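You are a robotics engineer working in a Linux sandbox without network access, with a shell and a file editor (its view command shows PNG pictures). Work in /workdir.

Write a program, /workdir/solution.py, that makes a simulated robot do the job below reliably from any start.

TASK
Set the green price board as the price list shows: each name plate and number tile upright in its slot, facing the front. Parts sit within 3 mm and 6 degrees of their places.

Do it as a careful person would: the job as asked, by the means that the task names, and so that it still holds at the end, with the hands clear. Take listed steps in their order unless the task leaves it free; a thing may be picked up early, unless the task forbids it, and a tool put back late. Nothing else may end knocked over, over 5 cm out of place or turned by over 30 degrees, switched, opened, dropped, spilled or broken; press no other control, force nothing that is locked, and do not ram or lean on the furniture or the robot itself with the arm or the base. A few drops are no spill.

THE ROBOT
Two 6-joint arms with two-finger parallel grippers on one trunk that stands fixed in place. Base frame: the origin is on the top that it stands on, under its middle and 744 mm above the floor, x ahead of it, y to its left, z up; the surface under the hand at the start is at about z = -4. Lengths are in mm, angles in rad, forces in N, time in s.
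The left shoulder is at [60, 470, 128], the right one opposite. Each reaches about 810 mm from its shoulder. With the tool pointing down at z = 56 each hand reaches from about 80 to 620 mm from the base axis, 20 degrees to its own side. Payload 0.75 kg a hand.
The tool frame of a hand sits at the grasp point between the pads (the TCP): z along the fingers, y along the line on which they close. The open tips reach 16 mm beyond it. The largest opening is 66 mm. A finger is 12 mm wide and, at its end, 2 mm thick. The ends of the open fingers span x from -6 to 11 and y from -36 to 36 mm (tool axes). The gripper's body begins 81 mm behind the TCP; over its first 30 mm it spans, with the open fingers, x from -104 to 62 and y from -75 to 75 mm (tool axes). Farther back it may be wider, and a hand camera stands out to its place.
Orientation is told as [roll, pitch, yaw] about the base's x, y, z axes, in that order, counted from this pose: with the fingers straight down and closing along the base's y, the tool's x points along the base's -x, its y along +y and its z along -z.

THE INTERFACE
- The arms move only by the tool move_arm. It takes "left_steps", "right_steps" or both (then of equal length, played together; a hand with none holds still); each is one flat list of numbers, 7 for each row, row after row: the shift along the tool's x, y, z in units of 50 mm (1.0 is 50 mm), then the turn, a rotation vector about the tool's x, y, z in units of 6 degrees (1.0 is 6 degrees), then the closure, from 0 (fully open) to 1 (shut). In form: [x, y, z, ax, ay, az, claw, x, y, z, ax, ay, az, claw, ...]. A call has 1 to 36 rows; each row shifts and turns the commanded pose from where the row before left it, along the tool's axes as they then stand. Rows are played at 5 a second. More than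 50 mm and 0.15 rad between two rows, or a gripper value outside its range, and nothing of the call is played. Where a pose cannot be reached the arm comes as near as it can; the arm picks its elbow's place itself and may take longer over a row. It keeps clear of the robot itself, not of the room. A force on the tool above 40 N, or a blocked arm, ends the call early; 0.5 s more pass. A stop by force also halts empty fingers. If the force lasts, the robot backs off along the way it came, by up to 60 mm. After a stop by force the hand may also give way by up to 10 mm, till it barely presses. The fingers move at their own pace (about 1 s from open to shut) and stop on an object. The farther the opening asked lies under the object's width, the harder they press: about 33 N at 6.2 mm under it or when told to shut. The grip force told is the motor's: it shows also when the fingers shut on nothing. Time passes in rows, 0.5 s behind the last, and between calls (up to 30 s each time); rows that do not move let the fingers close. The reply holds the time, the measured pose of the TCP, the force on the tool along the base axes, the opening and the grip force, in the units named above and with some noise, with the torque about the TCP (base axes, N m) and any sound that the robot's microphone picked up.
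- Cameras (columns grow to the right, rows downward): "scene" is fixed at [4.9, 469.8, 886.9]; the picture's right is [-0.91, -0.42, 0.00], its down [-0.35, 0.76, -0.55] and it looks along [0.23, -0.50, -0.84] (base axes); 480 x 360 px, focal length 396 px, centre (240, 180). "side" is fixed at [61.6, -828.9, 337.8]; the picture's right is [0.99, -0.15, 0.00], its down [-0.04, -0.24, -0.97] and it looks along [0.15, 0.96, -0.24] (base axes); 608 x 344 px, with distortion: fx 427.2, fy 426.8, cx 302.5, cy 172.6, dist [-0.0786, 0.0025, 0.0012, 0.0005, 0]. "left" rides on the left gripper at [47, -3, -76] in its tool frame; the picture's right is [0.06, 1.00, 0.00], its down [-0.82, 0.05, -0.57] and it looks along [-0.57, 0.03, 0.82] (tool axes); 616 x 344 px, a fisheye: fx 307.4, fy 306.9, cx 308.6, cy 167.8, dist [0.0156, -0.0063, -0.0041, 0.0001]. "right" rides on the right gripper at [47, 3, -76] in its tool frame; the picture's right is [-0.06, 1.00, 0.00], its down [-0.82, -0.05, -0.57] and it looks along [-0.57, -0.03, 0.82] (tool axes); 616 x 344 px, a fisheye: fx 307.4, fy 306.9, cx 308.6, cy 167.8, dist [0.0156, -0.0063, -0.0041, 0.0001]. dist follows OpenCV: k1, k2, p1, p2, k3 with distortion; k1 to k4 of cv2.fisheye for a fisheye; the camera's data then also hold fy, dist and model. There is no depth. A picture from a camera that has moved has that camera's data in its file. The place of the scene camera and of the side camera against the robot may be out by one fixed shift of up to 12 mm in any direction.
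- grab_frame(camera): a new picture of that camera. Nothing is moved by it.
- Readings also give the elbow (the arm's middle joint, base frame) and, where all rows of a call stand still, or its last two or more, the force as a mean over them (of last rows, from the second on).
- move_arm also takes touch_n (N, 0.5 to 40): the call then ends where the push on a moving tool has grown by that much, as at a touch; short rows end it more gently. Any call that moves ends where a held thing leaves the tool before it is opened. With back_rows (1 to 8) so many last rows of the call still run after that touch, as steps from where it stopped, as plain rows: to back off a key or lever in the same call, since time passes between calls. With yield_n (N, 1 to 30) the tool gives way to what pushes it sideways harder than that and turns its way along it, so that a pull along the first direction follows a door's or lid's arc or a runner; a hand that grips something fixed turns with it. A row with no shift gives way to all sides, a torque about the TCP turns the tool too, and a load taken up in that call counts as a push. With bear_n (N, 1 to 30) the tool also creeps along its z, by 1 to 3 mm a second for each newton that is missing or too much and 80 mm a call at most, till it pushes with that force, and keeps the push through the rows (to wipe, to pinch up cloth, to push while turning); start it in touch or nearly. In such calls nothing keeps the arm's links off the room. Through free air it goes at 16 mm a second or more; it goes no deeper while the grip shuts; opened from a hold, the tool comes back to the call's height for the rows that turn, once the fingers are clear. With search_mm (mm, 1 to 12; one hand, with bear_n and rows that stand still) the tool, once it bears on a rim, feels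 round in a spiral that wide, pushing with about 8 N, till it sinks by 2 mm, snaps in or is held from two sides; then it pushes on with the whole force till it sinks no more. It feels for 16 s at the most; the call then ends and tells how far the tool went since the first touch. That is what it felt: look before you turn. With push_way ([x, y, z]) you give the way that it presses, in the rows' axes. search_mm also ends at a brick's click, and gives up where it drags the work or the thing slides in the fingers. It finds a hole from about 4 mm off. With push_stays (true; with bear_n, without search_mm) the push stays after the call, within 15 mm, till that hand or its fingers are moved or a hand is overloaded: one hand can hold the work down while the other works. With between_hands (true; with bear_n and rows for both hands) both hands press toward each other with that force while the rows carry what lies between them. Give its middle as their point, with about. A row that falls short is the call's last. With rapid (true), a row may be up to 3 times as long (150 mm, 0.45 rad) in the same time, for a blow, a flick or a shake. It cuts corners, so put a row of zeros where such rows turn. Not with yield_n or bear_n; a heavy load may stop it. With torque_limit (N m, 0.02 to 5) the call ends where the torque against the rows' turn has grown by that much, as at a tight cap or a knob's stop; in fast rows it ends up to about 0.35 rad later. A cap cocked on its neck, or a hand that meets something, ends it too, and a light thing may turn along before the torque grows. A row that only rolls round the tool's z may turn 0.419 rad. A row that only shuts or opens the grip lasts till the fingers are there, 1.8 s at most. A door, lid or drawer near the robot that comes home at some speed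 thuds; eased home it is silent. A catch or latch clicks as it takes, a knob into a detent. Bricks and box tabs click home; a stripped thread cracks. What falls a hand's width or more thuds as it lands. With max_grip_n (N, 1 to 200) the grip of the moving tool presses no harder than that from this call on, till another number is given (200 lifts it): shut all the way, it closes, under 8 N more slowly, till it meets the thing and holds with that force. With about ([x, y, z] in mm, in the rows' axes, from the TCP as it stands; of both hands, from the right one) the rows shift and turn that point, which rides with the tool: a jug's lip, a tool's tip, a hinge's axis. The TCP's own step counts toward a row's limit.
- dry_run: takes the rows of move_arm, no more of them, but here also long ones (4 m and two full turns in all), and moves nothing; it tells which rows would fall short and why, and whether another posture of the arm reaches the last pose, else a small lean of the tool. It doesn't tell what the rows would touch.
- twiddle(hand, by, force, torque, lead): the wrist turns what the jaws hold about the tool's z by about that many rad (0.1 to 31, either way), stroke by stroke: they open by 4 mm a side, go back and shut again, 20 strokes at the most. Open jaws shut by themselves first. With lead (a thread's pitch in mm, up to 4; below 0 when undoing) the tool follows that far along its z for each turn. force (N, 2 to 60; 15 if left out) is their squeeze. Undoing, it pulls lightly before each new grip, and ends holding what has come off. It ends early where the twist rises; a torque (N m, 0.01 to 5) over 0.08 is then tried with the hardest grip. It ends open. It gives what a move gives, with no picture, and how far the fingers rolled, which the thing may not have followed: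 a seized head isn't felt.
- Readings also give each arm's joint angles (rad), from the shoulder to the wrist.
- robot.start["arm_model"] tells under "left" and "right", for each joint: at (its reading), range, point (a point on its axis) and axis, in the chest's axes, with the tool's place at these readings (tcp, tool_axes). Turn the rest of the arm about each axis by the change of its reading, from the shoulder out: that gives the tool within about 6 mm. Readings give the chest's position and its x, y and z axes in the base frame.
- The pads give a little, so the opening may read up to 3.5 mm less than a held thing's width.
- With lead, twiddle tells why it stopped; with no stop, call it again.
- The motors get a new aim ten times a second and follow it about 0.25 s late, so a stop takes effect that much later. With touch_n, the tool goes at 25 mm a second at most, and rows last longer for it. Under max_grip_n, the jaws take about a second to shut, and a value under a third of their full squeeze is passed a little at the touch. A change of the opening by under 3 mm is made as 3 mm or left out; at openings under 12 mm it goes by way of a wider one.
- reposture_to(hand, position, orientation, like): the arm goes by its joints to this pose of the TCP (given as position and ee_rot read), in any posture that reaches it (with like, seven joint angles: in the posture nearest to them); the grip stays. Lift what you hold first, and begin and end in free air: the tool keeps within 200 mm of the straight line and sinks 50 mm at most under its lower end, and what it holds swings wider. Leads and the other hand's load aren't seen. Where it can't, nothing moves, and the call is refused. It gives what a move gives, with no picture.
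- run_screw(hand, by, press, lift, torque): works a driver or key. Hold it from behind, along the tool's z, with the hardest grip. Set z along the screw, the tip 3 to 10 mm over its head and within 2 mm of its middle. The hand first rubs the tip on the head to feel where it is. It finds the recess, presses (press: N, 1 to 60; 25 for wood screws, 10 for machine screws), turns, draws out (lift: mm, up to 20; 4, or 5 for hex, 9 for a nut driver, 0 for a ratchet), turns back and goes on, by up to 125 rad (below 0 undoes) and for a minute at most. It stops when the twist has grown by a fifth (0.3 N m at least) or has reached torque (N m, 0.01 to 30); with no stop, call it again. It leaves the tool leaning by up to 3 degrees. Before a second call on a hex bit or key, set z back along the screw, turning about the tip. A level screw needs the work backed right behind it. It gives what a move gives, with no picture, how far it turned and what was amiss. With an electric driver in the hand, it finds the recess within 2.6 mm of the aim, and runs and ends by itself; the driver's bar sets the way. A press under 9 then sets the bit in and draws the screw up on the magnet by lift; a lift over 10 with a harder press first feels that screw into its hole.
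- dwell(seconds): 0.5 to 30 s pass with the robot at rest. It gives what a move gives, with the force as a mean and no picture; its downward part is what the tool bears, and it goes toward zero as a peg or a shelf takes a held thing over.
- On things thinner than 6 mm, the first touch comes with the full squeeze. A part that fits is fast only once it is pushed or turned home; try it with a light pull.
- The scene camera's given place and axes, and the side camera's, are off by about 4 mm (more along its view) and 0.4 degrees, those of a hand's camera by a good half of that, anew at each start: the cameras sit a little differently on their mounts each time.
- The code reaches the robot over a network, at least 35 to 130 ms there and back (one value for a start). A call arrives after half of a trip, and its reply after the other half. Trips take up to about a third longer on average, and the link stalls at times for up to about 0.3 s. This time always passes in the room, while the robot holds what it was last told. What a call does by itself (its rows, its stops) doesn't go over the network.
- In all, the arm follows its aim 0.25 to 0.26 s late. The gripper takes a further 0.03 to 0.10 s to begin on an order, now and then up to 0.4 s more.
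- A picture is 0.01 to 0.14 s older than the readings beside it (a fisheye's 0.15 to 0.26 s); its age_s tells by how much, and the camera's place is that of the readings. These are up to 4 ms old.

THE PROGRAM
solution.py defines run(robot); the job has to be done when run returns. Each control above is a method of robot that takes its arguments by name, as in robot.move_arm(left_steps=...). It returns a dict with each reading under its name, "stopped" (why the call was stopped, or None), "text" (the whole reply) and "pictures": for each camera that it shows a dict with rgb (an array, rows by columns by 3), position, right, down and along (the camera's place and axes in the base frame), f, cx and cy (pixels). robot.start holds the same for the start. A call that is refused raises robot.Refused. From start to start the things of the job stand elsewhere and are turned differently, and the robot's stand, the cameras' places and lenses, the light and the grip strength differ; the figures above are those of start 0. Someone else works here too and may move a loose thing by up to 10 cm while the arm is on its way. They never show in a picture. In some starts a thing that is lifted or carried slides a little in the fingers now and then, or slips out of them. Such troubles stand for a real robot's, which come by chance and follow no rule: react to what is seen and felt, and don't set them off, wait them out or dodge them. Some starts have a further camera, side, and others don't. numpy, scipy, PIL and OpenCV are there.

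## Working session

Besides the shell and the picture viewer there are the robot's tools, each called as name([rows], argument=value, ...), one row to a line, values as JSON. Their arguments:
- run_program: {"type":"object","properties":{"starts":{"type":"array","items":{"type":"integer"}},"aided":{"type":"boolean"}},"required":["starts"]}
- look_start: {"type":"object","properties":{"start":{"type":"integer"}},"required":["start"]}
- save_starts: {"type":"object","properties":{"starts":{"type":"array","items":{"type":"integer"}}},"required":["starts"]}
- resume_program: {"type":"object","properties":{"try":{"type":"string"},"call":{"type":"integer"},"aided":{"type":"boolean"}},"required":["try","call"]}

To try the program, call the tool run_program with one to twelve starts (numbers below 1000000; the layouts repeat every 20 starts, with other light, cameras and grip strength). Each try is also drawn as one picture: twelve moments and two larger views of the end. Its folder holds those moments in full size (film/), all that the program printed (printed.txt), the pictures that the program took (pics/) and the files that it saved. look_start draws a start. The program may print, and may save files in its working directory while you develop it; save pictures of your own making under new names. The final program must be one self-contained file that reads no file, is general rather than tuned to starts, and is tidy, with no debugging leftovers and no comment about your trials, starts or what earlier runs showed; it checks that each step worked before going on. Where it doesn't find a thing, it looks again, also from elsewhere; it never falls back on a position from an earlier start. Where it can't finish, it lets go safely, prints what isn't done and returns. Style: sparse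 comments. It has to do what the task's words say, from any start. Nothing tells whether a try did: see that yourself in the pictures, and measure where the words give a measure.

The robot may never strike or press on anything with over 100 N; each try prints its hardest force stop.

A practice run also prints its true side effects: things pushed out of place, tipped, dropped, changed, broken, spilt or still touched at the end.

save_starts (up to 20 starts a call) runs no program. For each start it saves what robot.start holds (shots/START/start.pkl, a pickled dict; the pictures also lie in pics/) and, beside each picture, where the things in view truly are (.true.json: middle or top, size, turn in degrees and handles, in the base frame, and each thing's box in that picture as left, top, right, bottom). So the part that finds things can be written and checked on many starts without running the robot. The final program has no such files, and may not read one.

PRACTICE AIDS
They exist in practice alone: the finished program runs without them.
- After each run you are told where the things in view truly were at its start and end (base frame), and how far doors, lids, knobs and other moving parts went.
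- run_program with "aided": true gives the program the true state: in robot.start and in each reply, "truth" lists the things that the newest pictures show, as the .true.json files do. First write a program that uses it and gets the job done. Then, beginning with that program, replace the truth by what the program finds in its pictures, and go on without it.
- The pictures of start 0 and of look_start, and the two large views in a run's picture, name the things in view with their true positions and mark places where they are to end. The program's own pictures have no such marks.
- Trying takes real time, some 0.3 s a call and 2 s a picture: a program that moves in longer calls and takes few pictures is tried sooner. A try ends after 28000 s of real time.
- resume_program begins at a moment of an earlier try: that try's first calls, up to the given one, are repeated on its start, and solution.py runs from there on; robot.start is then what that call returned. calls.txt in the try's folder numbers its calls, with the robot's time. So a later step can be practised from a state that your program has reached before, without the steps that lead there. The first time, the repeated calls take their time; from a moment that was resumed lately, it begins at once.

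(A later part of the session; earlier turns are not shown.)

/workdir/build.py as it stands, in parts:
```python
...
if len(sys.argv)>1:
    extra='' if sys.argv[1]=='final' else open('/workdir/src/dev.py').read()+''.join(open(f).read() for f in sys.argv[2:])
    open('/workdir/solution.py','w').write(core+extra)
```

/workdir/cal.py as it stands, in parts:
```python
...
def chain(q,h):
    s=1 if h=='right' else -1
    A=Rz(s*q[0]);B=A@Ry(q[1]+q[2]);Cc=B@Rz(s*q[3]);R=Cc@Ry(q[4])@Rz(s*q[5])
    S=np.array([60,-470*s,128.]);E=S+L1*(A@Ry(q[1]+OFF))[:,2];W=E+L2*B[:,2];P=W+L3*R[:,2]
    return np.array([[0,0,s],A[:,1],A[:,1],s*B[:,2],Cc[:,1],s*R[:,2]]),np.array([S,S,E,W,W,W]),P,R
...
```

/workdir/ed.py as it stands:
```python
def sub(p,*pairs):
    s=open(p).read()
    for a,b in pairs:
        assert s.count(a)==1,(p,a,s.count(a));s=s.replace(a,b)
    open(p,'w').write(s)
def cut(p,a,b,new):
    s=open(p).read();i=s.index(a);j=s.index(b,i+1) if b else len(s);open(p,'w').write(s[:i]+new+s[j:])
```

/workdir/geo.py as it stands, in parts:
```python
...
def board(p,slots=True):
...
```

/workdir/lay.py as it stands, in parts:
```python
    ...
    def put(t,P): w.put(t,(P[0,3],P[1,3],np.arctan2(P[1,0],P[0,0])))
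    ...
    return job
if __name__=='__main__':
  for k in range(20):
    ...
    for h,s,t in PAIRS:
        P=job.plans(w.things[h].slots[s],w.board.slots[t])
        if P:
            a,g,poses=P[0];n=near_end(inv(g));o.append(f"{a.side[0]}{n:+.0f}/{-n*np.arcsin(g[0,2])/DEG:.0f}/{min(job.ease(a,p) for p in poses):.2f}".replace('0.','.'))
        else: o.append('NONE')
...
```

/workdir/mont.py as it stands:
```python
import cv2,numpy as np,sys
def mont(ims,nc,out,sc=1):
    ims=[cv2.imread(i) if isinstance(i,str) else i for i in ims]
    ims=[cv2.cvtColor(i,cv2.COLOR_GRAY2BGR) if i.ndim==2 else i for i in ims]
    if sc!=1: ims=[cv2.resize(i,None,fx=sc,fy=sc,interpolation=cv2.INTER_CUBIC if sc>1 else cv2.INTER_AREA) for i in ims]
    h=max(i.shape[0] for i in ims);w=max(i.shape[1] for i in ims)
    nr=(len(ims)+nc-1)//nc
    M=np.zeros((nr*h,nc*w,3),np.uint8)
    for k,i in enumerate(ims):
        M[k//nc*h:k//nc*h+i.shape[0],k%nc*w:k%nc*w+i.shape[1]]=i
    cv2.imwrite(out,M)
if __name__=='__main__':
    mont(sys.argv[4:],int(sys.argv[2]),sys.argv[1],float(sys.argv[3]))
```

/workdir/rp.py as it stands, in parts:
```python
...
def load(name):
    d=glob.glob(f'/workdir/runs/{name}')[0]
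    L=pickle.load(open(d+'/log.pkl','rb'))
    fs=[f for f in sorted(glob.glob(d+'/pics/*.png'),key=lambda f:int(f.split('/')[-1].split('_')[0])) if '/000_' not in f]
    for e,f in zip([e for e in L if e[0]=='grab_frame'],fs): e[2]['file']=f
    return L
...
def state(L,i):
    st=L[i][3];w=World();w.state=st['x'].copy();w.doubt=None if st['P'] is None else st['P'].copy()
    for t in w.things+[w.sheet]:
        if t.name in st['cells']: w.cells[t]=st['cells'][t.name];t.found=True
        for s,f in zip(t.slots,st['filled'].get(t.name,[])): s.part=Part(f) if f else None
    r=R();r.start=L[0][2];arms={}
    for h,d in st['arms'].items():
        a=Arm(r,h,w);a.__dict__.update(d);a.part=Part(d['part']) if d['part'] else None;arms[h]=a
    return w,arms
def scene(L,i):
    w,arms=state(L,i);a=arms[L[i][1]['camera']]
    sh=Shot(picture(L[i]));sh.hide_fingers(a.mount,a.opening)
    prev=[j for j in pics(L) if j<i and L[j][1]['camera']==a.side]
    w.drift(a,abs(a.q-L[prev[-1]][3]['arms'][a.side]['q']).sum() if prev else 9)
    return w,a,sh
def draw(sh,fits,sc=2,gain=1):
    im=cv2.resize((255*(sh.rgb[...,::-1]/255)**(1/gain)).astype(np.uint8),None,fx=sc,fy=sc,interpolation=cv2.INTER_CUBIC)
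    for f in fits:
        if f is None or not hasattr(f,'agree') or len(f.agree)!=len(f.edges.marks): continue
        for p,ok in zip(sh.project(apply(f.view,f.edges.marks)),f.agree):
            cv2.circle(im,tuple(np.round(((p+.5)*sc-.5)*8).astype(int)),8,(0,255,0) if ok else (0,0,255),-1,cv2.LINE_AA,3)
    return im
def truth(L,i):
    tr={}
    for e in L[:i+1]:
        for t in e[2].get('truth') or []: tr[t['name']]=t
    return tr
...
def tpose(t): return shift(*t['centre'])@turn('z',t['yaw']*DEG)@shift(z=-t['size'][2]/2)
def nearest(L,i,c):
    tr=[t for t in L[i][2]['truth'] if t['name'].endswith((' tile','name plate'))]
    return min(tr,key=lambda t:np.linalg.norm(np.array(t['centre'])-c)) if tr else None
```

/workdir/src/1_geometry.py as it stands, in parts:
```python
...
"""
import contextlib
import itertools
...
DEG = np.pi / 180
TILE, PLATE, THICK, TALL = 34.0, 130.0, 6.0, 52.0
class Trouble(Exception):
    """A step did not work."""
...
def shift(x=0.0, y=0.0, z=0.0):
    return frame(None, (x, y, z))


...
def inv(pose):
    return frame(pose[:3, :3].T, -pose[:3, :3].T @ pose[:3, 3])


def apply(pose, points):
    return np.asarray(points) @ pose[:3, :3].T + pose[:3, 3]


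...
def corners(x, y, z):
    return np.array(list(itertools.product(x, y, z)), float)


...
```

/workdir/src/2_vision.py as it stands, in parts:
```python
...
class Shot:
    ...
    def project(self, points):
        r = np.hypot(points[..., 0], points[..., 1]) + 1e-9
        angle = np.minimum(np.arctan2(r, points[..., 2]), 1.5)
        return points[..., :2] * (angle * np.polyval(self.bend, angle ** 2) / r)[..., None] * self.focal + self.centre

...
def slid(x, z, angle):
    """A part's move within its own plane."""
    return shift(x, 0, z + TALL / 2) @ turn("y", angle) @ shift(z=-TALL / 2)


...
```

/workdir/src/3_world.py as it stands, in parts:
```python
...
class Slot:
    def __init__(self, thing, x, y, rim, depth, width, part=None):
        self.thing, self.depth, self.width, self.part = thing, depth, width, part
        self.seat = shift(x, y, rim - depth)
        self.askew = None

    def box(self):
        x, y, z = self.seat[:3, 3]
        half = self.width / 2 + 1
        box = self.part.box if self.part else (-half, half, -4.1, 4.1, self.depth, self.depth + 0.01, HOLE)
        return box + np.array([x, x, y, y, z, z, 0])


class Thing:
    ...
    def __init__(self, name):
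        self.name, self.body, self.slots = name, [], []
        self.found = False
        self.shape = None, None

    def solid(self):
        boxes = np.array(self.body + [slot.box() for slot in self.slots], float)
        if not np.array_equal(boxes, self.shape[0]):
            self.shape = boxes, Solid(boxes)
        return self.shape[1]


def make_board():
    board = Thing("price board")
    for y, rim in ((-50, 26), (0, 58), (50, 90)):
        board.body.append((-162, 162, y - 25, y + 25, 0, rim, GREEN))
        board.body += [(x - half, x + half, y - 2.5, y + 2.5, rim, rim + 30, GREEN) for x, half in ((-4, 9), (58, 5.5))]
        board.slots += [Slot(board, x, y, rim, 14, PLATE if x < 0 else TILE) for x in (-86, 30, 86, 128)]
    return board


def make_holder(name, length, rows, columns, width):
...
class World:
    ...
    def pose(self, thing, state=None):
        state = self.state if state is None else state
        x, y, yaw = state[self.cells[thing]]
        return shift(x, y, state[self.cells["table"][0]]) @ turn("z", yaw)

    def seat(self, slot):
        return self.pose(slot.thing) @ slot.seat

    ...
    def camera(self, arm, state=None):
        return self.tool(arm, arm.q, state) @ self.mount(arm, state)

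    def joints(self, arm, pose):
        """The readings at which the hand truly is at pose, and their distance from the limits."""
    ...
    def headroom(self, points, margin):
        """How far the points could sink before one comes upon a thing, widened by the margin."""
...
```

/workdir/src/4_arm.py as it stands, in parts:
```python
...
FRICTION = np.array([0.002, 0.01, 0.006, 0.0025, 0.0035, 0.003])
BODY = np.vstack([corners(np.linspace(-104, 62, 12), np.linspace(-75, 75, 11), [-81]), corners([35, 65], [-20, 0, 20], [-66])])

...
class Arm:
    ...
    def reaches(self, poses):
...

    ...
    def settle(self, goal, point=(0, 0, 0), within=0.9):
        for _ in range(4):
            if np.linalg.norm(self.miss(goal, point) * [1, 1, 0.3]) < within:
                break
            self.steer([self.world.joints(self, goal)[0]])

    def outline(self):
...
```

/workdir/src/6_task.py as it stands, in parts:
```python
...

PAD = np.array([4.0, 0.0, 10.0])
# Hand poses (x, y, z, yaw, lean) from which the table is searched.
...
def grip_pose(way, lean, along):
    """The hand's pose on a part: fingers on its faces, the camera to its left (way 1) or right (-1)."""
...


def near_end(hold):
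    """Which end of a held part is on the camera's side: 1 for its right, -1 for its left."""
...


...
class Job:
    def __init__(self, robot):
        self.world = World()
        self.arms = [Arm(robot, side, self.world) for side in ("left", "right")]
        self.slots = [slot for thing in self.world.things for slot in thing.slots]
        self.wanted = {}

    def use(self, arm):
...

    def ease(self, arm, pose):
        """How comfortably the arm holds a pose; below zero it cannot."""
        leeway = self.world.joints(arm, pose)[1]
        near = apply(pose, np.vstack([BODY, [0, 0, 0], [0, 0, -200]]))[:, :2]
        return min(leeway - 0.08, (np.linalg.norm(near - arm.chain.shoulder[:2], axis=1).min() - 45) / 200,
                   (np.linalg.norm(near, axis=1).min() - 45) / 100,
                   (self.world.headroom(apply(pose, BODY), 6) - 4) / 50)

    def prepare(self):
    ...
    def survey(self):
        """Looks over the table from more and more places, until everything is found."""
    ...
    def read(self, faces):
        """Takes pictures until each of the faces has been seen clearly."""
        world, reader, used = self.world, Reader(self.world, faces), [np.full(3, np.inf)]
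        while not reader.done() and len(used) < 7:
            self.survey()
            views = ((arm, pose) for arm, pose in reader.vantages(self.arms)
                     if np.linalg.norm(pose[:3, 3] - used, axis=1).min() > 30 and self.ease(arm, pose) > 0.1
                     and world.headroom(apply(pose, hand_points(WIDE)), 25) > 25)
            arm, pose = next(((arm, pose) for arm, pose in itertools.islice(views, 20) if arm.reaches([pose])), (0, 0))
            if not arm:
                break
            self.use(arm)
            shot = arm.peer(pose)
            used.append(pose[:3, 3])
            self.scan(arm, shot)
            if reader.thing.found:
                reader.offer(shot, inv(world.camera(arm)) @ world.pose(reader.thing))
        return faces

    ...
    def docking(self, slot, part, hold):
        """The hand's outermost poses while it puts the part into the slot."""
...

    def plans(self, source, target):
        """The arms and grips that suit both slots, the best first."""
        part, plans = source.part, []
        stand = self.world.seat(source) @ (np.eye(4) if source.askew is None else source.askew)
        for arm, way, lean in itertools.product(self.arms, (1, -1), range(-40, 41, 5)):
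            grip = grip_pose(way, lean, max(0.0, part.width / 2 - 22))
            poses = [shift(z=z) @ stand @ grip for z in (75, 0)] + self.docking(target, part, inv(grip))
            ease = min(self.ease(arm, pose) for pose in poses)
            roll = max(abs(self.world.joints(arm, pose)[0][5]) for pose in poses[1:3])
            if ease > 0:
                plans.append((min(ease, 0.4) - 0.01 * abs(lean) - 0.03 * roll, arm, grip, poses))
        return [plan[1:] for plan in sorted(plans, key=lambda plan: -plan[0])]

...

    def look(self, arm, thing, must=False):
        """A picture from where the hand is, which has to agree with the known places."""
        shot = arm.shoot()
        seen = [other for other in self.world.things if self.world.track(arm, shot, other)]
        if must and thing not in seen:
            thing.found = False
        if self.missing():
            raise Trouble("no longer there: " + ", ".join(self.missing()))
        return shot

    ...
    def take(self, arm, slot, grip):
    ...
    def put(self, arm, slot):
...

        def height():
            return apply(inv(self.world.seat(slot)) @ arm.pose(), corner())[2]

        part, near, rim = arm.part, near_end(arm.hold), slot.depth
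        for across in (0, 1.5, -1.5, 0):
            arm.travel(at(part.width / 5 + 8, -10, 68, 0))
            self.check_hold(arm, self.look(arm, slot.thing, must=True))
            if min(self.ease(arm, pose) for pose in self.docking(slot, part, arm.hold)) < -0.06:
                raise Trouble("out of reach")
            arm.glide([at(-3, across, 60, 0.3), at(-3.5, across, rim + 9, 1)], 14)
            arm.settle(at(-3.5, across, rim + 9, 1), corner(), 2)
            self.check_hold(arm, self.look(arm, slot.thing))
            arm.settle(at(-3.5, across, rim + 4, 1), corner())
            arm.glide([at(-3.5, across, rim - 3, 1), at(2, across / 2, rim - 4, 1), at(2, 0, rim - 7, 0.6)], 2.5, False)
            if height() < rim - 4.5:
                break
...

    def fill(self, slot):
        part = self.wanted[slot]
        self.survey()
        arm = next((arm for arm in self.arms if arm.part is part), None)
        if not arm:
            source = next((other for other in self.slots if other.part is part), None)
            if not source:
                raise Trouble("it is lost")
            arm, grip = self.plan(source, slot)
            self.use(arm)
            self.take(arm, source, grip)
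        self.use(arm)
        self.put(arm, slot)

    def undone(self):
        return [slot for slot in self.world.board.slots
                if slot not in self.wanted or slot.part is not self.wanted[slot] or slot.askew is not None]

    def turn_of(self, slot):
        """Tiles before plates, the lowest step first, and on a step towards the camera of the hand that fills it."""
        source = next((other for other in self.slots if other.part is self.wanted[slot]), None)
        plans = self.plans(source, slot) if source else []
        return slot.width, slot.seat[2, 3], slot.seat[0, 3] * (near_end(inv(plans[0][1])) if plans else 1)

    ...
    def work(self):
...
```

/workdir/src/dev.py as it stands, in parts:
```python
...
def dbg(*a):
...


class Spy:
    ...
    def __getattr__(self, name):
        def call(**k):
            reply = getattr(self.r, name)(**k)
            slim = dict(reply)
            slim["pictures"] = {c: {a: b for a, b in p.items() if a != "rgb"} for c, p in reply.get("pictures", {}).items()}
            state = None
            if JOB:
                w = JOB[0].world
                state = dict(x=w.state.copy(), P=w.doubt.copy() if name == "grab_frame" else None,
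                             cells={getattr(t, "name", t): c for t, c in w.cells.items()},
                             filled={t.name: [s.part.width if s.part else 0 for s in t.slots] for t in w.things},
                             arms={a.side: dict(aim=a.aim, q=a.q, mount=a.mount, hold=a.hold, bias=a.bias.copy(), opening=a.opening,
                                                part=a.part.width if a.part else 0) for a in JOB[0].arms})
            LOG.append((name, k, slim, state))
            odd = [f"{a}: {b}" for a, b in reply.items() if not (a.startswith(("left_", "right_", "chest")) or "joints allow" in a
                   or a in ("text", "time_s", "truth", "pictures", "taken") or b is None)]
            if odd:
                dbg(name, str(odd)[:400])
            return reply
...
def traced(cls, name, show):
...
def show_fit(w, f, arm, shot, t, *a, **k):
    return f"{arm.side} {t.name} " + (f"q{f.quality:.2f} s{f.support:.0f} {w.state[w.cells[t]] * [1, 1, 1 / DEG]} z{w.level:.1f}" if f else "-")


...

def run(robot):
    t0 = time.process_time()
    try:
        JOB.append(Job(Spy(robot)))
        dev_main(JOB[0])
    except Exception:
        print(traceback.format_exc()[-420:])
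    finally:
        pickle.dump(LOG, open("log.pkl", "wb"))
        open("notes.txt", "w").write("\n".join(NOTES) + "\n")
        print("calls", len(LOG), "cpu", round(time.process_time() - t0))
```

View /workdir/v/m.png

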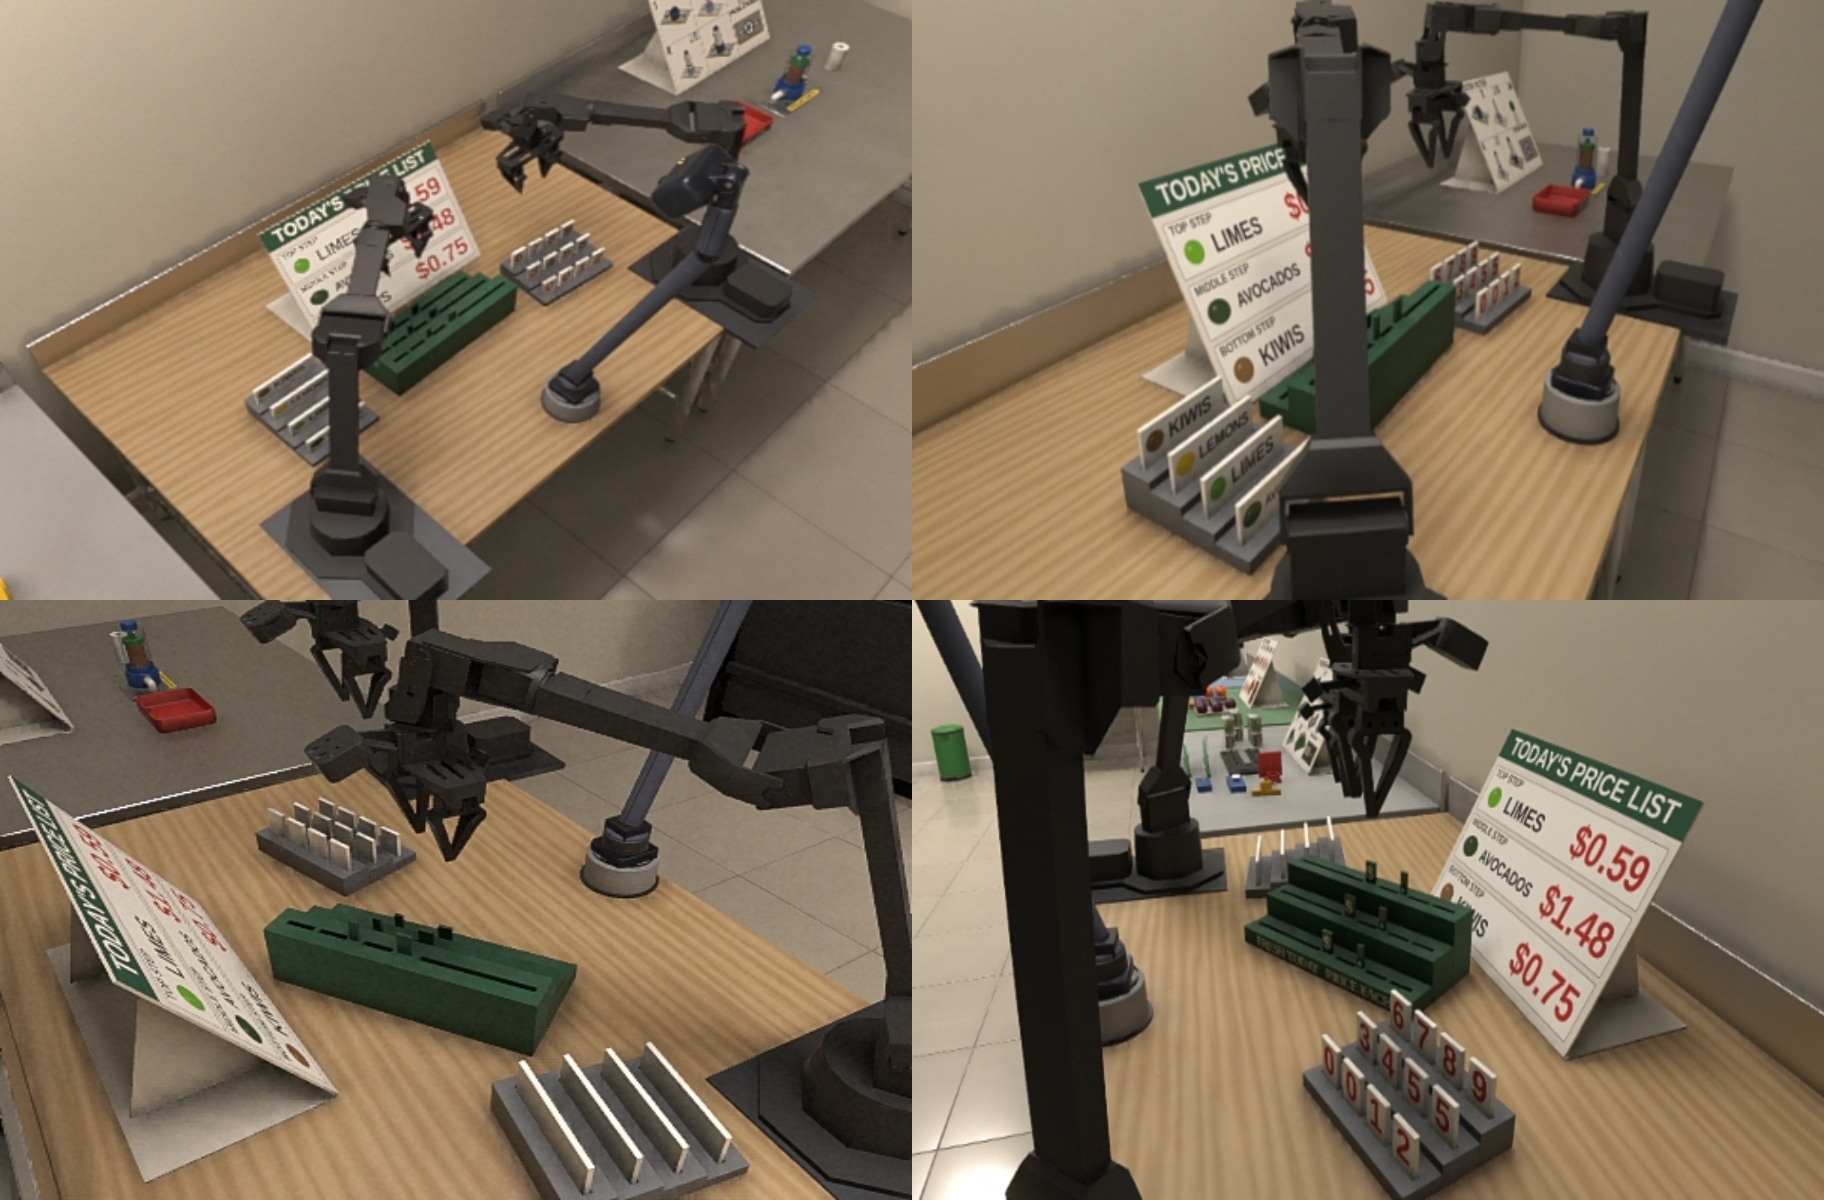

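```bash
cd /workdir && cat > e.py <<'E'
from ed import *
p='src/3_world.py'
sub(p,('''        self.askew = None
''','''        self.askew = None

    def vacant(self):
        return not any(other.part and np.linalg.norm((other.seat - self.seat)[:3, 3]) < (other.width + self.width) / 2
                       for other in self.thing.slots + self.thing.rests)
'''),
('self.name, self.body, self.slots = name, [], []','self.name, self.body, self.slots, self.rests = name, [], [], []'),
('''        boxes = np.array(self.body + [slot.box() for slot in self.slots], float)
''','''        slots = self.slots + [rest for rest in self.rests if rest.part]
        boxes = np.array(self.body + [slot.box() for slot in slots], float)
'''),
('''for x in (-86, 30, 86, 128)]
''','''for x in (-86, 30, 86, 128)]
        # An empty name slot can hold a tile that passes from one arm to the other.
        board.rests += [Slot(board, x, y, rim, 14, TILE) for x in (-122, -50)]
'''))
p='src/6_task.py'
sub(p,('for slot in thing.slots]','for slot in thing.slots + thing.rests]'),
('''    def ease(self, arm, pose):
        """How comfortably the arm holds a pose; below zero it cannot."""
        leeway = self.world.joints(arm, pose)[1]
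        near = apply(pose, np.vstack([BODY, [0, 0, 0], [0, 0, -200]]))[:, :2]
        return min(leeway - 0.08, (np.linalg.norm(near - arm.chain.shoulder[:2], axis=1).min() - 45) / 200,
                   (np.linalg.norm(near, axis=1).min() - 45) / 100,
                   (self.world.headroom(apply(pose, BODY), 6) - 4) / 50)
''','''    def ease(self, arm, poses):
        """How comfortably the arm holds the poses; below zero it cannot."""
        leeway = min(self.world.joints(arm, pose)[1] for pose in poses) - 0.08
        if leeway < -0.1:
            return leeway
        body = np.vstack([apply(pose, BODY) for pose in poses])
        return min(leeway, (np.linalg.norm(body[:, :2] - arm.chain.shoulder[:2], axis=1).min() - 45) / 200,
                   (np.linalg.norm(body[:, :2], axis=1).min() - 45) / 100, (self.world.headroom(body, 6) - 4) / 50)
'''),('self.ease(arm, pose) > 0.1','self.ease(arm, [pose]) > 0.1'),
('min(self.ease(arm, pose) for pose in self.docking(slot, part, arm.hold)) < -0.06','self.ease(arm, self.docking(slot, part, arm.hold)) < -0.06'),
('plans = self.plans(source, slot) if source else []','plans = self.plans(self.wanted[slot], source, slot) if source else []'),
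('near_end(inv(plans[0][1]))','near_end(inv(plans[0].grip))'),
('''            for _ in range(4):
                try:
                    self.fill(slot)
                    break
''','''            for _ in range(6):
                try:
                    if slot in self.undone():
                        self.advance(slot)
'''),
('''PAD = np''','''Plan = collections.namedtuple("Plan", "merit arm grip poses")
PAD = np'''))
cut(p,'    def plans(','    def look(','''    def plans(self, part, source, target):
        """The arms and grips that suit both slots, the best first."""
        stand, plans = self.world.seat(source) @ (np.eye(4) if source.askew is None else source.askew), []
        for arm, way, lean in itertools.product(self.arms, (1, -1), range(-36, 37, 6)):
            grip = grip_pose(way, lean, max(0.0, part.width / 2 - 22))
            poses = [shift(z=z) @ stand @ grip for z in (80, 0)] + self.docking(target, part, inv(grip))
            ease = self.ease(arm, poses)
            if ease > 0:
                roll = max(abs(self.world.joints(arm, pose)[0][5]) for pose in poses[1:3])
                plans.append(Plan(min(ease, 0.4) - 0.01 * abs(lean) - 0.03 * roll, arm, grip, poses))
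        return sorted(plans, key=lambda plan: -plan.merit)

    def plan(self, source, target):
        """The next slot and the way to it: the target, or one from which the other arm can go on."""
        part = source.part
        ways = [(plan.merit + 0.3, target, plan) for plan in self.plans(part, source, target)]
        for stop in self.vacancies(part) if not ways or ways[0][0] < 0.15 else ():
            onward = self.plans(part, stop, target)
            if onward and stop is not target:
                ways += [(min(plan.merit, onward[0].merit), stop, plan) for plan in self.plans(part, source, stop)]
        for _, slot, plan in sorted(ways, key=lambda way: -way[0])[:24]:
            if plan.arm.reaches(plan.poses):
                return slot, plan
        raise Trouble("out of reach")

    def vacancies(self, part):
        return [slot for slot in self.slots if slot.width == part.width and slot.vacant()]

''')
cut(p,'    def fill(','    def undone','''    def advance(self, slot):
        """Brings the slot's part one step nearer to it."""
        part = self.wanted[slot]
        self.survey()
        arm = next((arm for arm in self.arms if arm.part is part), None)
        source = next((other for other in self.slots if other.part is part), None)
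        if arm:
            self.use(arm)
            eases = {stop: self.ease(arm, self.docking(stop, part, arm.hold)) for stop in self.vacancies(part)}
            self.put(arm, slot if eases.get(slot, 0) > 0 else max(eases, key=eases.get))
        elif source:
            stop, plan = self.plan(source, slot)
            self.use(plan.arm)
            self.take(plan.arm, source, plan.grip)
            self.put(plan.arm, stop)
        else:
            raise Trouble("it is lost")

''')
sub('src/1_geometry.py',('import contextlib','import collections\nimport contextlib'))
sub('src/4_arm.py',('[-81]), corners([35, 65], [-20, 0, 20], [-66])])','[-81]),\n                  corners([35, 65], [-20, 0, 20], [-66]), (0, 0, -200)])'))
sub('src/dev.py',('for s in t.slots] for t','for s in t.slots + t.rests] for t'),
('''    return f"{arm.side} {t.name} " + (''','''    if not f and t.found:
        return None
    return f"{arm.side} {t.name} " + ('''),
('''def run(robot):''','''traced(Job, "plan", lambda j, o, s, t: f"PLAN {j.slots.index(s)}>{j.slots.index(t)} via {j.slots.index(o[0])} {o[1].arm.side} {o[1].merit:.2f}")
traced(Job, "choose", lambda j, o: str([[s.part for s in j.slots].index(p) for p in j.wanted.values()]))
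traced(Job, "trouble", lambda j, o, s, t: f"TROUBLE {t}")
_edge_on = edge_on


def edge_on(*a):
    out = _edge_on(*a)
    dbg("edge_on", a[3], out[0] / [1, 1, DEG], round(float(out[1]), 1))
    return out


def run(robot):'''))
sub('rp.py',('zip(t.slots,','zip(t.slots+t.rests,'))
sub('lay.py',('job.plans(w.things','job.plans(w.things[h].slots[s].part,w.things'),('a,g,poses=P[0]','_,a,g,poses=P[0]'),('min(job.ease(a,p) for p in poses)','job.ease(a,poses)'))
E
python3 e.py; cat > src/x1.py <<'E'


def dev_main(job):
    job.work()
    job.use(None)
    print("undone", [job.slots.index(s) for s in job.undone()])
E
python3 build.py dev src/x1.py; python3 -c "import solution"
```

```text
(no output)
```

run_program(starts=[11,17], aided=true)

```text
start 11: the program ran to its end; ended at 877 s after 566 calls; force stops 1, the hardest at 41 N; side effects: pb limes is still touched; picture: runs/011_start11/film.png
truly, at the start (base frame, mm): price board middle [345.0, 79.0, 57.0], turned -53.0 degrees; kiwi name plate middle [368.0, 374.0, 60.0], turned -97.0 degrees; number zero tile middle [262.0, -196.0, 30.0], turned -71.0 degrees; number seven tile middle [364.0, -210.0, 50.0], turned -71.0 degrees; number five tile middle [336.0, -268.0, 40.0], turned -71.0 degrees; avocado name plate middle [231.0, 391.0, 30.0], turned -97.0 degrees; number one tile middle [292.0, -283.0, 30.0], turned -71.0 degrees; number four tile middle [320.0, -225.0, 40.0], turned -71.0 degrees; number eight tile middle [379.0, -253.0, 50.0], turned -71.0 degrees; lime name plate middle [276.0, 385.0, 40.0], turned -97.0 degrees; number zero tile middle [277.0, -240.0, 30.0], turned -71.0 degrees; number five tile middle [351.0, -312.0, 40.0], turned -71.0 degrees; number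 nine tile middle [394.0, -296.0, 50.0], turned -71.0 degrees; number six tile middle [349.0, -166.0, 50.0], turned -71.0 degrees; number three tile middle [305.0, -181.0, 40.0], turned -71.0 degrees; tile holder middle [328.0, -246.0, 16.0], turned -71.0 degrees
truly, at the end (base frame, mm): price board middle [345.0, 79.0, 57.0], turned -53.0 degrees; kiwi name plate middle [332.0, 178.0, 99.0], turned -53.0 degrees; number zero tile middle [323.0, 25.0, 35.0], turned -53.0 degrees; number seven tile middle [358.0, -20.0, 35.0], turned -53.0 degrees; number five tile middle [383.0, -53.0, 35.0], turned -53.0 degrees; avocado name plate middle [292.0, 147.0, 67.0], turned -53.0 degrees; number one tile middle [363.0, 55.0, 67.0], turned -52.0 degrees; number four tile middle [397.0, 10.0, 67.0], turned -53.0 degrees; number eight tile middle [423.0, -23.0, 67.0], turned -52.0 degrees; lime name plate middle [331.0, 180.0, 166.0], turned -52.0 degrees; number zero tile middle [283.0, 78.0, 35.0], turned -53.0 degrees; number five tile middle [262.0, -197.0, 30.0], turned -71.0 degrees; number nine tile middle [394.0, -296.0, 50.0], turned -71.0 degrees; lemon name plate middle [322.0, 380.0, 50.0], turned -97.0 degrees; plate holder middle [299.0, 383.0, 21.0], turned -97.0 degrees; number two tile middle [307.0, -327.0, 30.0], turned -71.0 degrees
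1 it is not seated
3 it is not seated
9 out of reach
9 out of reach
9 out of reach
9 out of reach
9 out of reach
10 out of reach
10 out of reach
10 out of reach
10 out of reach
10 out of reach
11 out of reach
11 out of reach
11 out of reach
11 out of reach
11 out of reach
11 out of reach
0 it is not seated
0 it does not enter its slot
0 it does not enter its slot
0 it does not enter its slot
0 it does not enter its slot
0 it does not enter its slot
8 left arm: stopped in row 2 (left hand): the force on the tool passed its limit at 41 N (the readings are from after the stop); the commanded pose is now the measured one
^^^^^^^
  File "solution.py", line 1414, in dev_main
    job.work()
    ~~~~~~~~^^
  File "solution.py", line 1316, in work
    self.advance(slot)
    ~~~~~~~~~~~~^^^^^^
  File "solution.py", line 1283, in advance
    self.put(arm, slot if eases.get(slot, 0) > 0 else max(eases, key=eases.get))
                                                      ~~~^^^^^^^^^^^^^^^^^^^^^^
ValueError: max() iterable argument is empty

calls 567 cpu 64

start 17: the program ran to its end; ended at 728 s after 428 calls; force stops 0; side effects: none; picture: runs/011_start17/film.png
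truly, at the start (base frame, mm): price board middle [291.0, 41.0, 58.0], turned -82.0 degrees; kiwi name plate middle [345.0, 357.0, 61.0], turned -86.0 degrees; number zero tile middle [205.0, -209.0, 31.0], turned -90.0 degrees; number seven tile middle [297.0, -256.0, 51.0], turned -90.0 degrees; number five tile middle [251.0, -302.0, 41.0], turned -90.0 degrees; avocado name plate middle [207.0, 346.0, 31.0], turned -86.0 degrees; number one tile middle [205.0, -301.0, 31.0], turned -90.0 degrees; number four tile middle [251.0, -256.0, 41.0], turned -90.0 degrees; number eight tile middle [297.0, -302.0, 51.0], turned -90.0 degrees; lime name plate middle [253.0, 350.0, 41.0], turned -86.0 degrees; number zero tile middle [205.0, -255.0, 31.0], turned -90.0 degrees; number five tile middle [251.0, -348.0, 41.0], turned -90.0 degrees; number nine tile middle [297.0, -348.0, 51.0], turned -90.0 degrees; price list middle [530.0, 101.0, 130.0], turned -86.0 degrees; number six tile middle [297.0, -210.0, 51.0], turned -90.0 degrees; number three tile middle [251.0, -210.0, 41.0], turned -90.0 degrees
truly, at the end (base frame, mm): price board middle [291.0, 41.0, 58.0], turned -82.0 degrees; kiwi name plate middle [230.0, 118.0, 36.0], turned -82.0 degrees; number zero tile middle [246.0, 4.0, 36.0], turned -82.0 degrees; number seven tile middle [254.0, -51.0, 36.0], turned -82.0 degrees; number five tile middle [260.0, -94.0, 36.0], turned -82.0 degrees; avocado name plate middle [279.0, 126.0, 68.0], turned -82.0 degrees; number one tile middle [296.0, 11.0, 68.0], turned -81.0 degrees; number four tile middle [303.0, -44.0, 68.0], turned -82.0 degrees; number eight tile middle [310.0, -86.0, 68.0], turned -82.0 degrees; lime name plate middle [328.0, 133.0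, 100.0], turned -82.0 degrees; number zero tile middle [345.0, 19.0, 100.0], turned -82.0 degrees; number five tile middle [353.0, -37.0, 100.0], turned -81.0 degrees; number nine tile middle [359.0, -79.0, 100.0], turned -82.0 degrees; lemon name plate middle [299.0, 353.0, 51.0], turned -86.0 degrees; plate holder middle [276.0, 352.0, 22.0], turned -86.0 degrees; number two tile middle [204.0, -348.0, 31.0], turned -90.0 degrees
5 it does not enter its slot
4 it is not seated
4 it is not seated
undone []
calls 429 cpu 45
```

```bash
cd /workdir && grep "PLAN\|TROUB\|edge_on\|choose\|fall short" runs/011_start11/notes.txt | cut -c1-230 | awk '/fall short/{n++; if(n>6) next} {print}' | head -120
```

```text
[43] choose [33, 18, 27, 24, 30, 20, 23, 28, 31, 19, 25, 29]
[44] plan PLAN 18>1 via 1 right 0.22
[53] edge_on True [-0.1 -0.  -0.2] 2.8
[62] edge_on False [-6.2 -6.2  6.1] 2.7
[62] trouble TROUBLE it is not seated
[63] dry_run ['left hand would fall short: row 2, 3, 4, 5, 6 (row 2: the arm would meet the other arm; short by 62.0 mm and 0.105 rad; no clear posture reaches the last pose from here; it does with the tool turned by [-0.052, -0.5
[64] dry_run ['left hand would fall short: row 2, 3, 4, 5, 6 (row 2: the arm would meet the other arm; short by 61.0 mm and 0.122 rad; no clear posture reaches the last pose from here; it does with the tool turned by [-0.052, -0.5
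[65] dry_run ['left hand would fall short: row 2, 3, 4, 5, 6 (row 2: the arm would meet the other arm; short by 59.0 mm and 0.105 rad; no clear posture reaches the last pose from here; it does with the tool turned by [-0.332, 0.40
[66] plan PLAN 1>1 via 1 right 0.20
[78] edge_on True [ 4.7  5.7 -6.2] 2.7
[86] edge_on False [ 0.1  0.  -0.2] 3.3
[87] plan PLAN 27>2 via 2 right 0.36
[100] edge_on True [ 0.2 -0.  -0.4] 2.1
[102] edge_on True [-0.2 -0.6 -0.3] 2.2
[111] edge_on False [ 0.3 -0.4 -0.1] 3.4
[112] plan PLAN 24>3 via 3 right 0.36
[121] edge_on True [ 0.  -0.4 -0.2] 2.7
[123] edge_on True [-0.1 -0.5 -0.2] 2.8
[130] edge_on False [-2.1 -3.2  4.7] 2.8
[130] trouble TROUBLE it is not seated
[131] plan PLAN 3>3 via 3 right 0.36
[140] edge_on True [ 2.1  3.2 -5. ] 2.5
[142] edge_on True [0.7 2.6 0.5] 3.1
[147] edge_on True [-0.2 -0.4  1. ] 2.1
[149] edge_on True [-0.5 -1.8 -0.3] 2.8
[158] edge_on False [ 0.4 -0.3 -0.1] 3.0
[159] plan PLAN 28>7 via 7 right -0.15
[169] edge_on True [ 0.4 -0.3  0.2] 2.5
[171] edge_on True [ 0.2 -0.  -0.6] 2.6
[176] edge_on True [-0.  -0.1  0.1] 2.7
[180] edge_on True [ 0.   0.1 -0. ] 2.8
[186] edge_on True [-0.1 -0.   0.2] 2.7
[188] edge_on True [ 0.1 -0.  -0.1] 2.7
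[194] edge_on False [-0.3  0.1 -0.3] 3.3
[195] plan PLAN 23>6 via 6 right -0.23
[204] edge_on True [ 0.4 -0.2 -0.2] 2.6
[206] edge_on True [ 0.  -0.  -0.1] 2.6
[211] edge_on True [-0.1 -0.   0.2] 2.6
[213] edge_on True [-0.1 -0.2  0. ] 2.5
[219] edge_on False [ 0.3 -0.3 -0. ] 3.5
[220] plan PLAN 20>5 via 5 right -0.39
[231] edge_on True [-0.  -0.5  0.6] 2.6
[236] edge_on True [-0.1 -0.   0.5] 2.8
[245] edge_on False [0.3 0.  0.1] 3.5
[246] plan PLAN 19>9 via 13 right -0.11
[258] edge_on True [-0.3 -0.5 -0.1] 1.5
[260] edge_on True [-0.7  9.6 -1.9] 1.4
[267] edge_on False [ 2.8 -1.   0.4] 2.7
[268] dry_run ['left hand would fall short: row 2, 3, 4, 5 (row 2: the arm would meet the other arm; short by 55.0 mm and 0.105 rad; another posture of the arm reaches the last pose)']
[269] dry_run ['left hand would fall short: row 2, 3, 4, 5 (row 2: the arm would meet the other arm; short by 53.0 mm and 0.105 rad; another posture of the arm reaches the last pose)']
[270] dry_run ['left hand would fall short: row 2, 3, 4, 5 (row 2: the arm would meet the other arm; short by 52.0 mm and 0.122 rad; another posture of the arm reaches the last pose)']
[273] trouble TROUBLE out of reach
[280] trouble TROUBLE out of reach
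[286] trouble TROUBLE out of reach
[292] trouble TROUBLE out of reach
[298] trouble TROUBLE out of reach
[299] plan PLAN 25>10 via 18 right 0.36
[309] edge_on True [ 0.4 -0.6 -0.3] 1.1
[312] edge_on True [ 0.3 -0.7 -0.1] 1.7
[318] edge_on False [ 0.1 -1.3  0.1] 2.0
[323] trouble TROUBLE out of reach
[328] trouble TROUBLE out of reach
[333] trouble TROUBLE out of reach
[338] trouble TROUBLE out of reach
[343] trouble TROUBLE out of reach
[343] trouble TROUBLE out of reach
[343] trouble TROUBLE out of reach
[343] trouble TROUBLE out of reach
[343] trouble TROUBLE out of reach
[343] trouble TROUBLE out of reach
[343] trouble TROUBLE out of reach
[344] plan PLAN 33>0 via 0 left 0.35
[354] edge_on True [0.3 0.1 0.6] 2.0
[356] edge_on True [4.1 1.2 5.7] 1.8
[363] edge_on False [-4.3 12.9  1. ] 1.4
[363] trouble TROUBLE it is not seated
[364] plan PLAN 0>0 via 0 left 0.40
[373] edge_on True [ 0.1 -0.1 -0.2] 0.8
[375] edge_on True [-0.6 -0.1 -0.4] 1.2
[380] edge_on True [ 0.4  0.1 -0.2] 0.9
[382] edge_on True [-0.4  0.1 -0.3] 1.1
[387] edge_on True [ 0.1 -0.1 -0.1] 0.9
[389] edge_on True [-0.6 -0.6 -0.2] 1.1
[394] edge_on True [ 0.1 -0.5  0.5] 0.9
[396] edge_on True [ 0.3 -0.1  0.3] 1.1
[399] trouble TROUBLE it does not enter its slot
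[401] edge_on True [ 0.1  0.5 -0.1] 1.0
[403] edge_on True [-0.9 -0.8  0.1] 1.1
[408] edge_on True [0.6 0.2 0.3] 1.0
[410] edge_on True [-0.6 -0.3 -0. ] 1.1
[415] edge_on True [-0.7  0.  -0.4] 1.0
[417] edge_on True [-1.  -0.2 -0.3] 1.1
[425] edge_on True [ 0.5  0.3 -0.1] 1.0
[427] edge_on True [-0.3 -0.7  0.3] 1.1
[430] trouble TROUBLE it does not enter its slot
[432] edge_on True [0.4 0.3 0.1] 1.0
[434] edge_on True [-0.6 -0.  -0.2] 1.2
[439] edge_on True [0.1 0.3 0.1] 1.0
[441] edge_on True [-0.6 -0.  -0.2] 1.2
[448] edge_on True [-0.7 -0.2 -0.1] 1.0
[450] edge_on True [-0.1  0.2 -0.2] 1.1
[457] edge_on True [ 0.   0.2 -0.2] 1.0
[459] edge_on True [ 0.1  0.4 -0.3] 1.2
[462] trouble TROUBLE it does not enter its slot
[464] edge_on True [-0.3  0.1 -0.2] 1.0
[466] edge_on True [-1.  -0.1 -0.2] 1.2
[471] edge_on True [-0.3  0.1 -0.4] 1.0
[473] edge_on True [0.3 0.4 0.3] 1.2
[480] edge_on True [-0.4  0.  -0.3] 1.0
[482] edge_on True [-0.3 -0.  -0.4] 1.2
[490] edge_on True [-0.5 -0.1  0. ] 1.0
[492] edge_on True [-0.7  0.  -0.6] 1.2
[496] trouble TROUBLE it does not enter its slot
[498] edge_on True [0.4 0.3 0.6] 1.0
[500] edge_on True [-0.  -0.2 -0. ] 1.2
[505] edge_on True [0.4 0.1 0.1] 1.0
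[507] edge_on True [-0.9 -0.1 -0.2] 1.2
[513] edge_on True [-0.1  0.3  0.1] 1.0
[515] edge_on True [-0.4 -0.   0.6] 1.2
[523] edge_on True [0.5 0.3 0.6] 1.0
```

```bash
cd /workdir && grep -B42 "TROUBLE it does not" runs/011_start17/notes.txt | cut -c1-130; grep "edge_on False" runs/011_start17/notes.txt; head -40 runs/011_start17/notes.txt | grep board
```

```text
[116] edge_on True [ 0.4 -0.1 -0.1] 2.3
[117] glide right to [298.6  12.1 109.1] miss [0.2 0.  0.1] F[3.3 6.2 0.8] o5.1
[117] settle [0.2 0.1 0.1]
[118] track right price board q0.82 s181 [294.5  39.6 -81.7] z-2.1
[118] track right plate holder q0.77 s39 [279.4 351.3 -85.7] z-2.1
[122] settle [-0.4 -1.6 -1. ]
[123] glide right to [299.    8.3  92.4] miss [ 1.4 -1.2 -2.9] F[-1.6 -0.8  0.3] o5.1
[124] glide right to [297.6   9.5 150.4] miss [2.3 2.3 2.2] F[-0.3 -0.3 -3. ] o5.1
[125] glide right to [290.6  -3.1 152.3] miss [ 0.9  3.  -0.5] F[ 1.3  2.4 -0.1] o5.1
[126] track right price board q0.89 s231 [294.5  39.4 -81.7] z-2.1
[126] track right plate holder q0.78 s40 [279.4 351.2 -85.7] z-2.1
[126] edge_on True [-0.1 -4.2  2. ] 2.2
[127] glide right to [299.9  12.3 113.2] miss [ 1.5 -2.1 -2.2] F[2.8 6.1 1.6] o5.1
[128] settle [ 1.3 -0.6  0.5]
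[129] track right price board q0.77 s179 [294.4  39.4 -81.7] z-2.1
[129] track right plate holder q0.83 s40 [279.3 351.2 -85.7] z-2.1
[130] settle [-0.5  0.7  0.9]
[131] glide right to [298.9   8.6  96.5] miss [-0.4 -0.6 -5. ] F[-2.4 -3.9  1.8] o5.1
[132] glide right to [299.3   9.1 156.5] miss [0.4 1.  2.1] F[ 0.8 -0.1 -2.2] o5.1
[133] glide right to [290.4  -2.6 156.3] miss [-1.4  1.7 -0. ] F[3.3 6.7 0.5] o5.1
[134] track right price board q0.87 s231 [294.5  39.3 -81.7] z-2.2
[134] track right plate holder q0.80 s38 [279.4 351.2 -85.7] z-2.2
[134] edge_on True [-0.1 -0.1 -0.1] 2.5
[135] glide right to [297.   11.6 113.3] miss [0.5 0.2 1.4] F[3.4 5.8 0.3] o5.1
[135] settle [0.4 0.2 1.4]
[136] track right price board q0.80 s174 [294.4  39.3 -81.7] z-2.2
[136] track right plate holder q0.84 s39 [279.3 351.1 -85.8] z-2.2
[136] edge_on True [-0.2 -0.2 -0.1] 2.4
[138] settle [ 0.3 -0.6  0.6]
[139] glide right to [299.    8.2  96.8] miss [ 1.7 -0.3 -5.1] F[-2.5 -4.1  0.9] o5.1
[140] glide right to [297.3   8.5 156.8] miss [-0.1  0.7  1.1] F[-0.6  1.  -2.3] o5.1
[141] glide right to [290.5  -3.  156.6] miss [ 0.3 -0.8 -0.7] F[ 1.5  2.7 -1.4] o5.1
[142] track right price board q0.83 s234 [294.5  39.4 -81.7] z-2.1
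[142] track right plate holder q0.79 s40 [279.4 351.1 -85.8] z-2.1
[142] edge_on True [0.1 0.1 0. ] 2.5
[143] glide right to [298.5  11.8 113.4] miss [1.  0.5 0.1] F[3.  7.1 1.3] o5.1
[143] settle [0.9 0.7 0. ]
[144] track right price board q0.76 s179 [294.4  39.3 -81.7] z-2.1
[144] track right plate holder q0.79 s38 [279.3 351.  -85.8] z-2.1
[146] settle [-0.6  0.6  0.3]
[147] glide right to [298.9   8.3  96.7] miss [ 0.5 -1.1 -4.2] F[-3.5 -4.6  0.9] o5.1
[148] glide right to [298.4   9.4 155.8] miss [0.6 0.9 0. ] F[ 0.2 -0.8 -2.5] o5.1
[148] trouble TROUBLE it does not enter its slot
[63] edge_on False [-0.1 -0.8  0.3] 3.2
[82] edge_on False [-0.6 -0.8 -0.2] 3.3
[104] edge_on False [ 0.7 -0.7  0.3] 3.4
[158] edge_on False [-0.2 -0.6  0.2] 3.3
[192] edge_on False [-0.2 -0.1 -0.3] 3.4
[224] edge_on False [0.2 0.1 0. ] 3.5
[256] edge_on False [-0.3  0.1 -0.3] 3.1
[280] edge_on False [ 0.3 -0.5 -0.2] 3.6
[305] edge_on False [-0.2 -0.3  0.1] 3.4
[325] edge_on False [ 0.5 -0.1 -0.1] 3.5
[358] edge_on False [-16.1  -0.9  13. ] 1.3
[382] edge_on False [-0.6 -5.7 -9. ] 3.7
[408] edge_on False [0.2 0.  0.1] 3.7
[427] edge_on False [ 0.1 -0.2 -0.2] 3.6
[16] discover left price board q0.94 s222 [300.8  38.5 -81.6] z-3.3
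[18] track left price board q0.97 s721 [293.9  34.3 -82.2] z-3.8
[21] track right price board q0.94 s220 [295.7  35.8 -81.9] z-3.6
[23] track right price board q0.98 s671 [295.5  37.9 -81.8] z-2.4
[26] track right price board q0.82 s34 [295.6  38.  -81.8] z-2.3
[29] track right price board q0.79 s283 [296.5  39.  -81.7] z-2.2
[33] track left price board q0.89 s67 [295.5  39.6 -81.5] z-2.2
```

```bash
cd /workdir && cat > eo.py <<'E'
"""eo.py run i j k: replay edge_on with overlay"""
from rp import *
def replay(L,i):
    w,a,sh=scene(L,i);w2,arms2=state(L,min(i+1,len(L)-1));w.state=w2.state
    if a.part: P=a.pose()@a.hold;wd=a.part.width
    else:
        s=min([s for t in w.things for s in t.slots+t.rests if s.part],key=lambda s:np.linalg.norm(np.maximum(abs(apply(inv(w.seat(s))@a.pose(),PAD)[:2])-[s.width/2,0],0)));P=w.seat(s);wd=s.width
    v=inv(w.camera(a))@P
    sl,sc=edge_on(sh,v,wd,bool(a.part))
    c=apply(P,[0,0,26]);t=nearest(L,i,c);b=truth(L,i)['price board']
    d=apply(inv(P)@w.pose(w.board)@inv(tpose(b)),t['centre'])-[0,0,26]
    return w,a,sh,v,wd,sl,sc,d,t
if __name__=='__main__':
  ims=[]
  for arg in sys.argv[1:]:
    if '_' in arg: L=load(arg);continue
    i=int(arg);w,a,sh,v,wd,sl,sc,d,t=replay(L,i)
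    print(i,bool(a.part),(sl/[1,1,DEG]).round(1),round(sc,1),'true',d.round(1),t['tilt'])
    im=draw(sh,[],2,1.3);h=wd/2*np.sign(inv(v)[0,3]);pts=np.array([(x,y,z) for x,z in((h,0),(h,52),(-h,52)) for y in(-3,3)])
    for V,col in((v,(0,0,255)),(v@slid(*sl),(0,255,255))):
        for p in sh.project(apply(V,pts)): cv2.circle(im,tuple(np.round((p+.5)*2).astype(int)),2,col,-1)
    im=im[:,500:730].copy();cv2.putText(im,str(i),(5,20),0,.6,(0,255,255),2);ims.append(im)
  mont(ims,8,'v/m.png')
E
python3 eo.py 011_start11 62 130 140 142 147 258 260 267 309 354 356 011_start17 116 126 358 382 408
```

```text
62 False [-6.7 -6.7  6.7] 2.7 true [ 0.7 -0.7  0. ] 0
130 False [-2.  -3.   4.4] 2.8 true [1.1 0.3 0. ] 0
140 True [ 2.1  3.2 -4.9] 2.5 true [2.6 0.3 4.4] 5
142 True [0.7 2.6 0.6] 3.1 true [-0.3  0.6  0.1] 6
147 True [-0.2 -0.4  0.9] 2.1 true [-0.1 -0.1 -2.2] 1
258 True [-0.3 -0.5 -0.2] 1.5 true [1.4 0.1 0.4] 0
260 True [-0.8  9.5 -1.9] 1.4 true [ 1.2 -0.1 -0.5] 6
267 False [ 2.8 -1.   0.5] 2.7 true [4.9 0.1 0. ] 0
309 True [ 0.3 -0.5 -0.3] 1.1 true [ 1.   1.7 -0.8] 1
354 True [0.3 0.  0.6] 2.0 true [ 1.3 -1.  -0. ] 0
356 True [4.1 1.1 5.8] 1.8 true [-0.1 -0.7 14.4] 22
116 True [ 0.2 -0.3 -0.2] 2.3 true [ 0.2  0.5 -0.5] 0
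126 True [-0.1 -4.3  2. ] 2.2 true [ 2.1  0.2 -4.5] 2
358 False [-16.7  -1.6  13.5] 1.3 true [-8.  -0.9  7. ] 7
382 False [-0.4 -6.  -9.3] 3.7 true [ 0.2 -0.1  0. ] 0
408 False [0.2 0.1 0.1] 3.7 true [ 0.2 -0.1  0. ] 0
```

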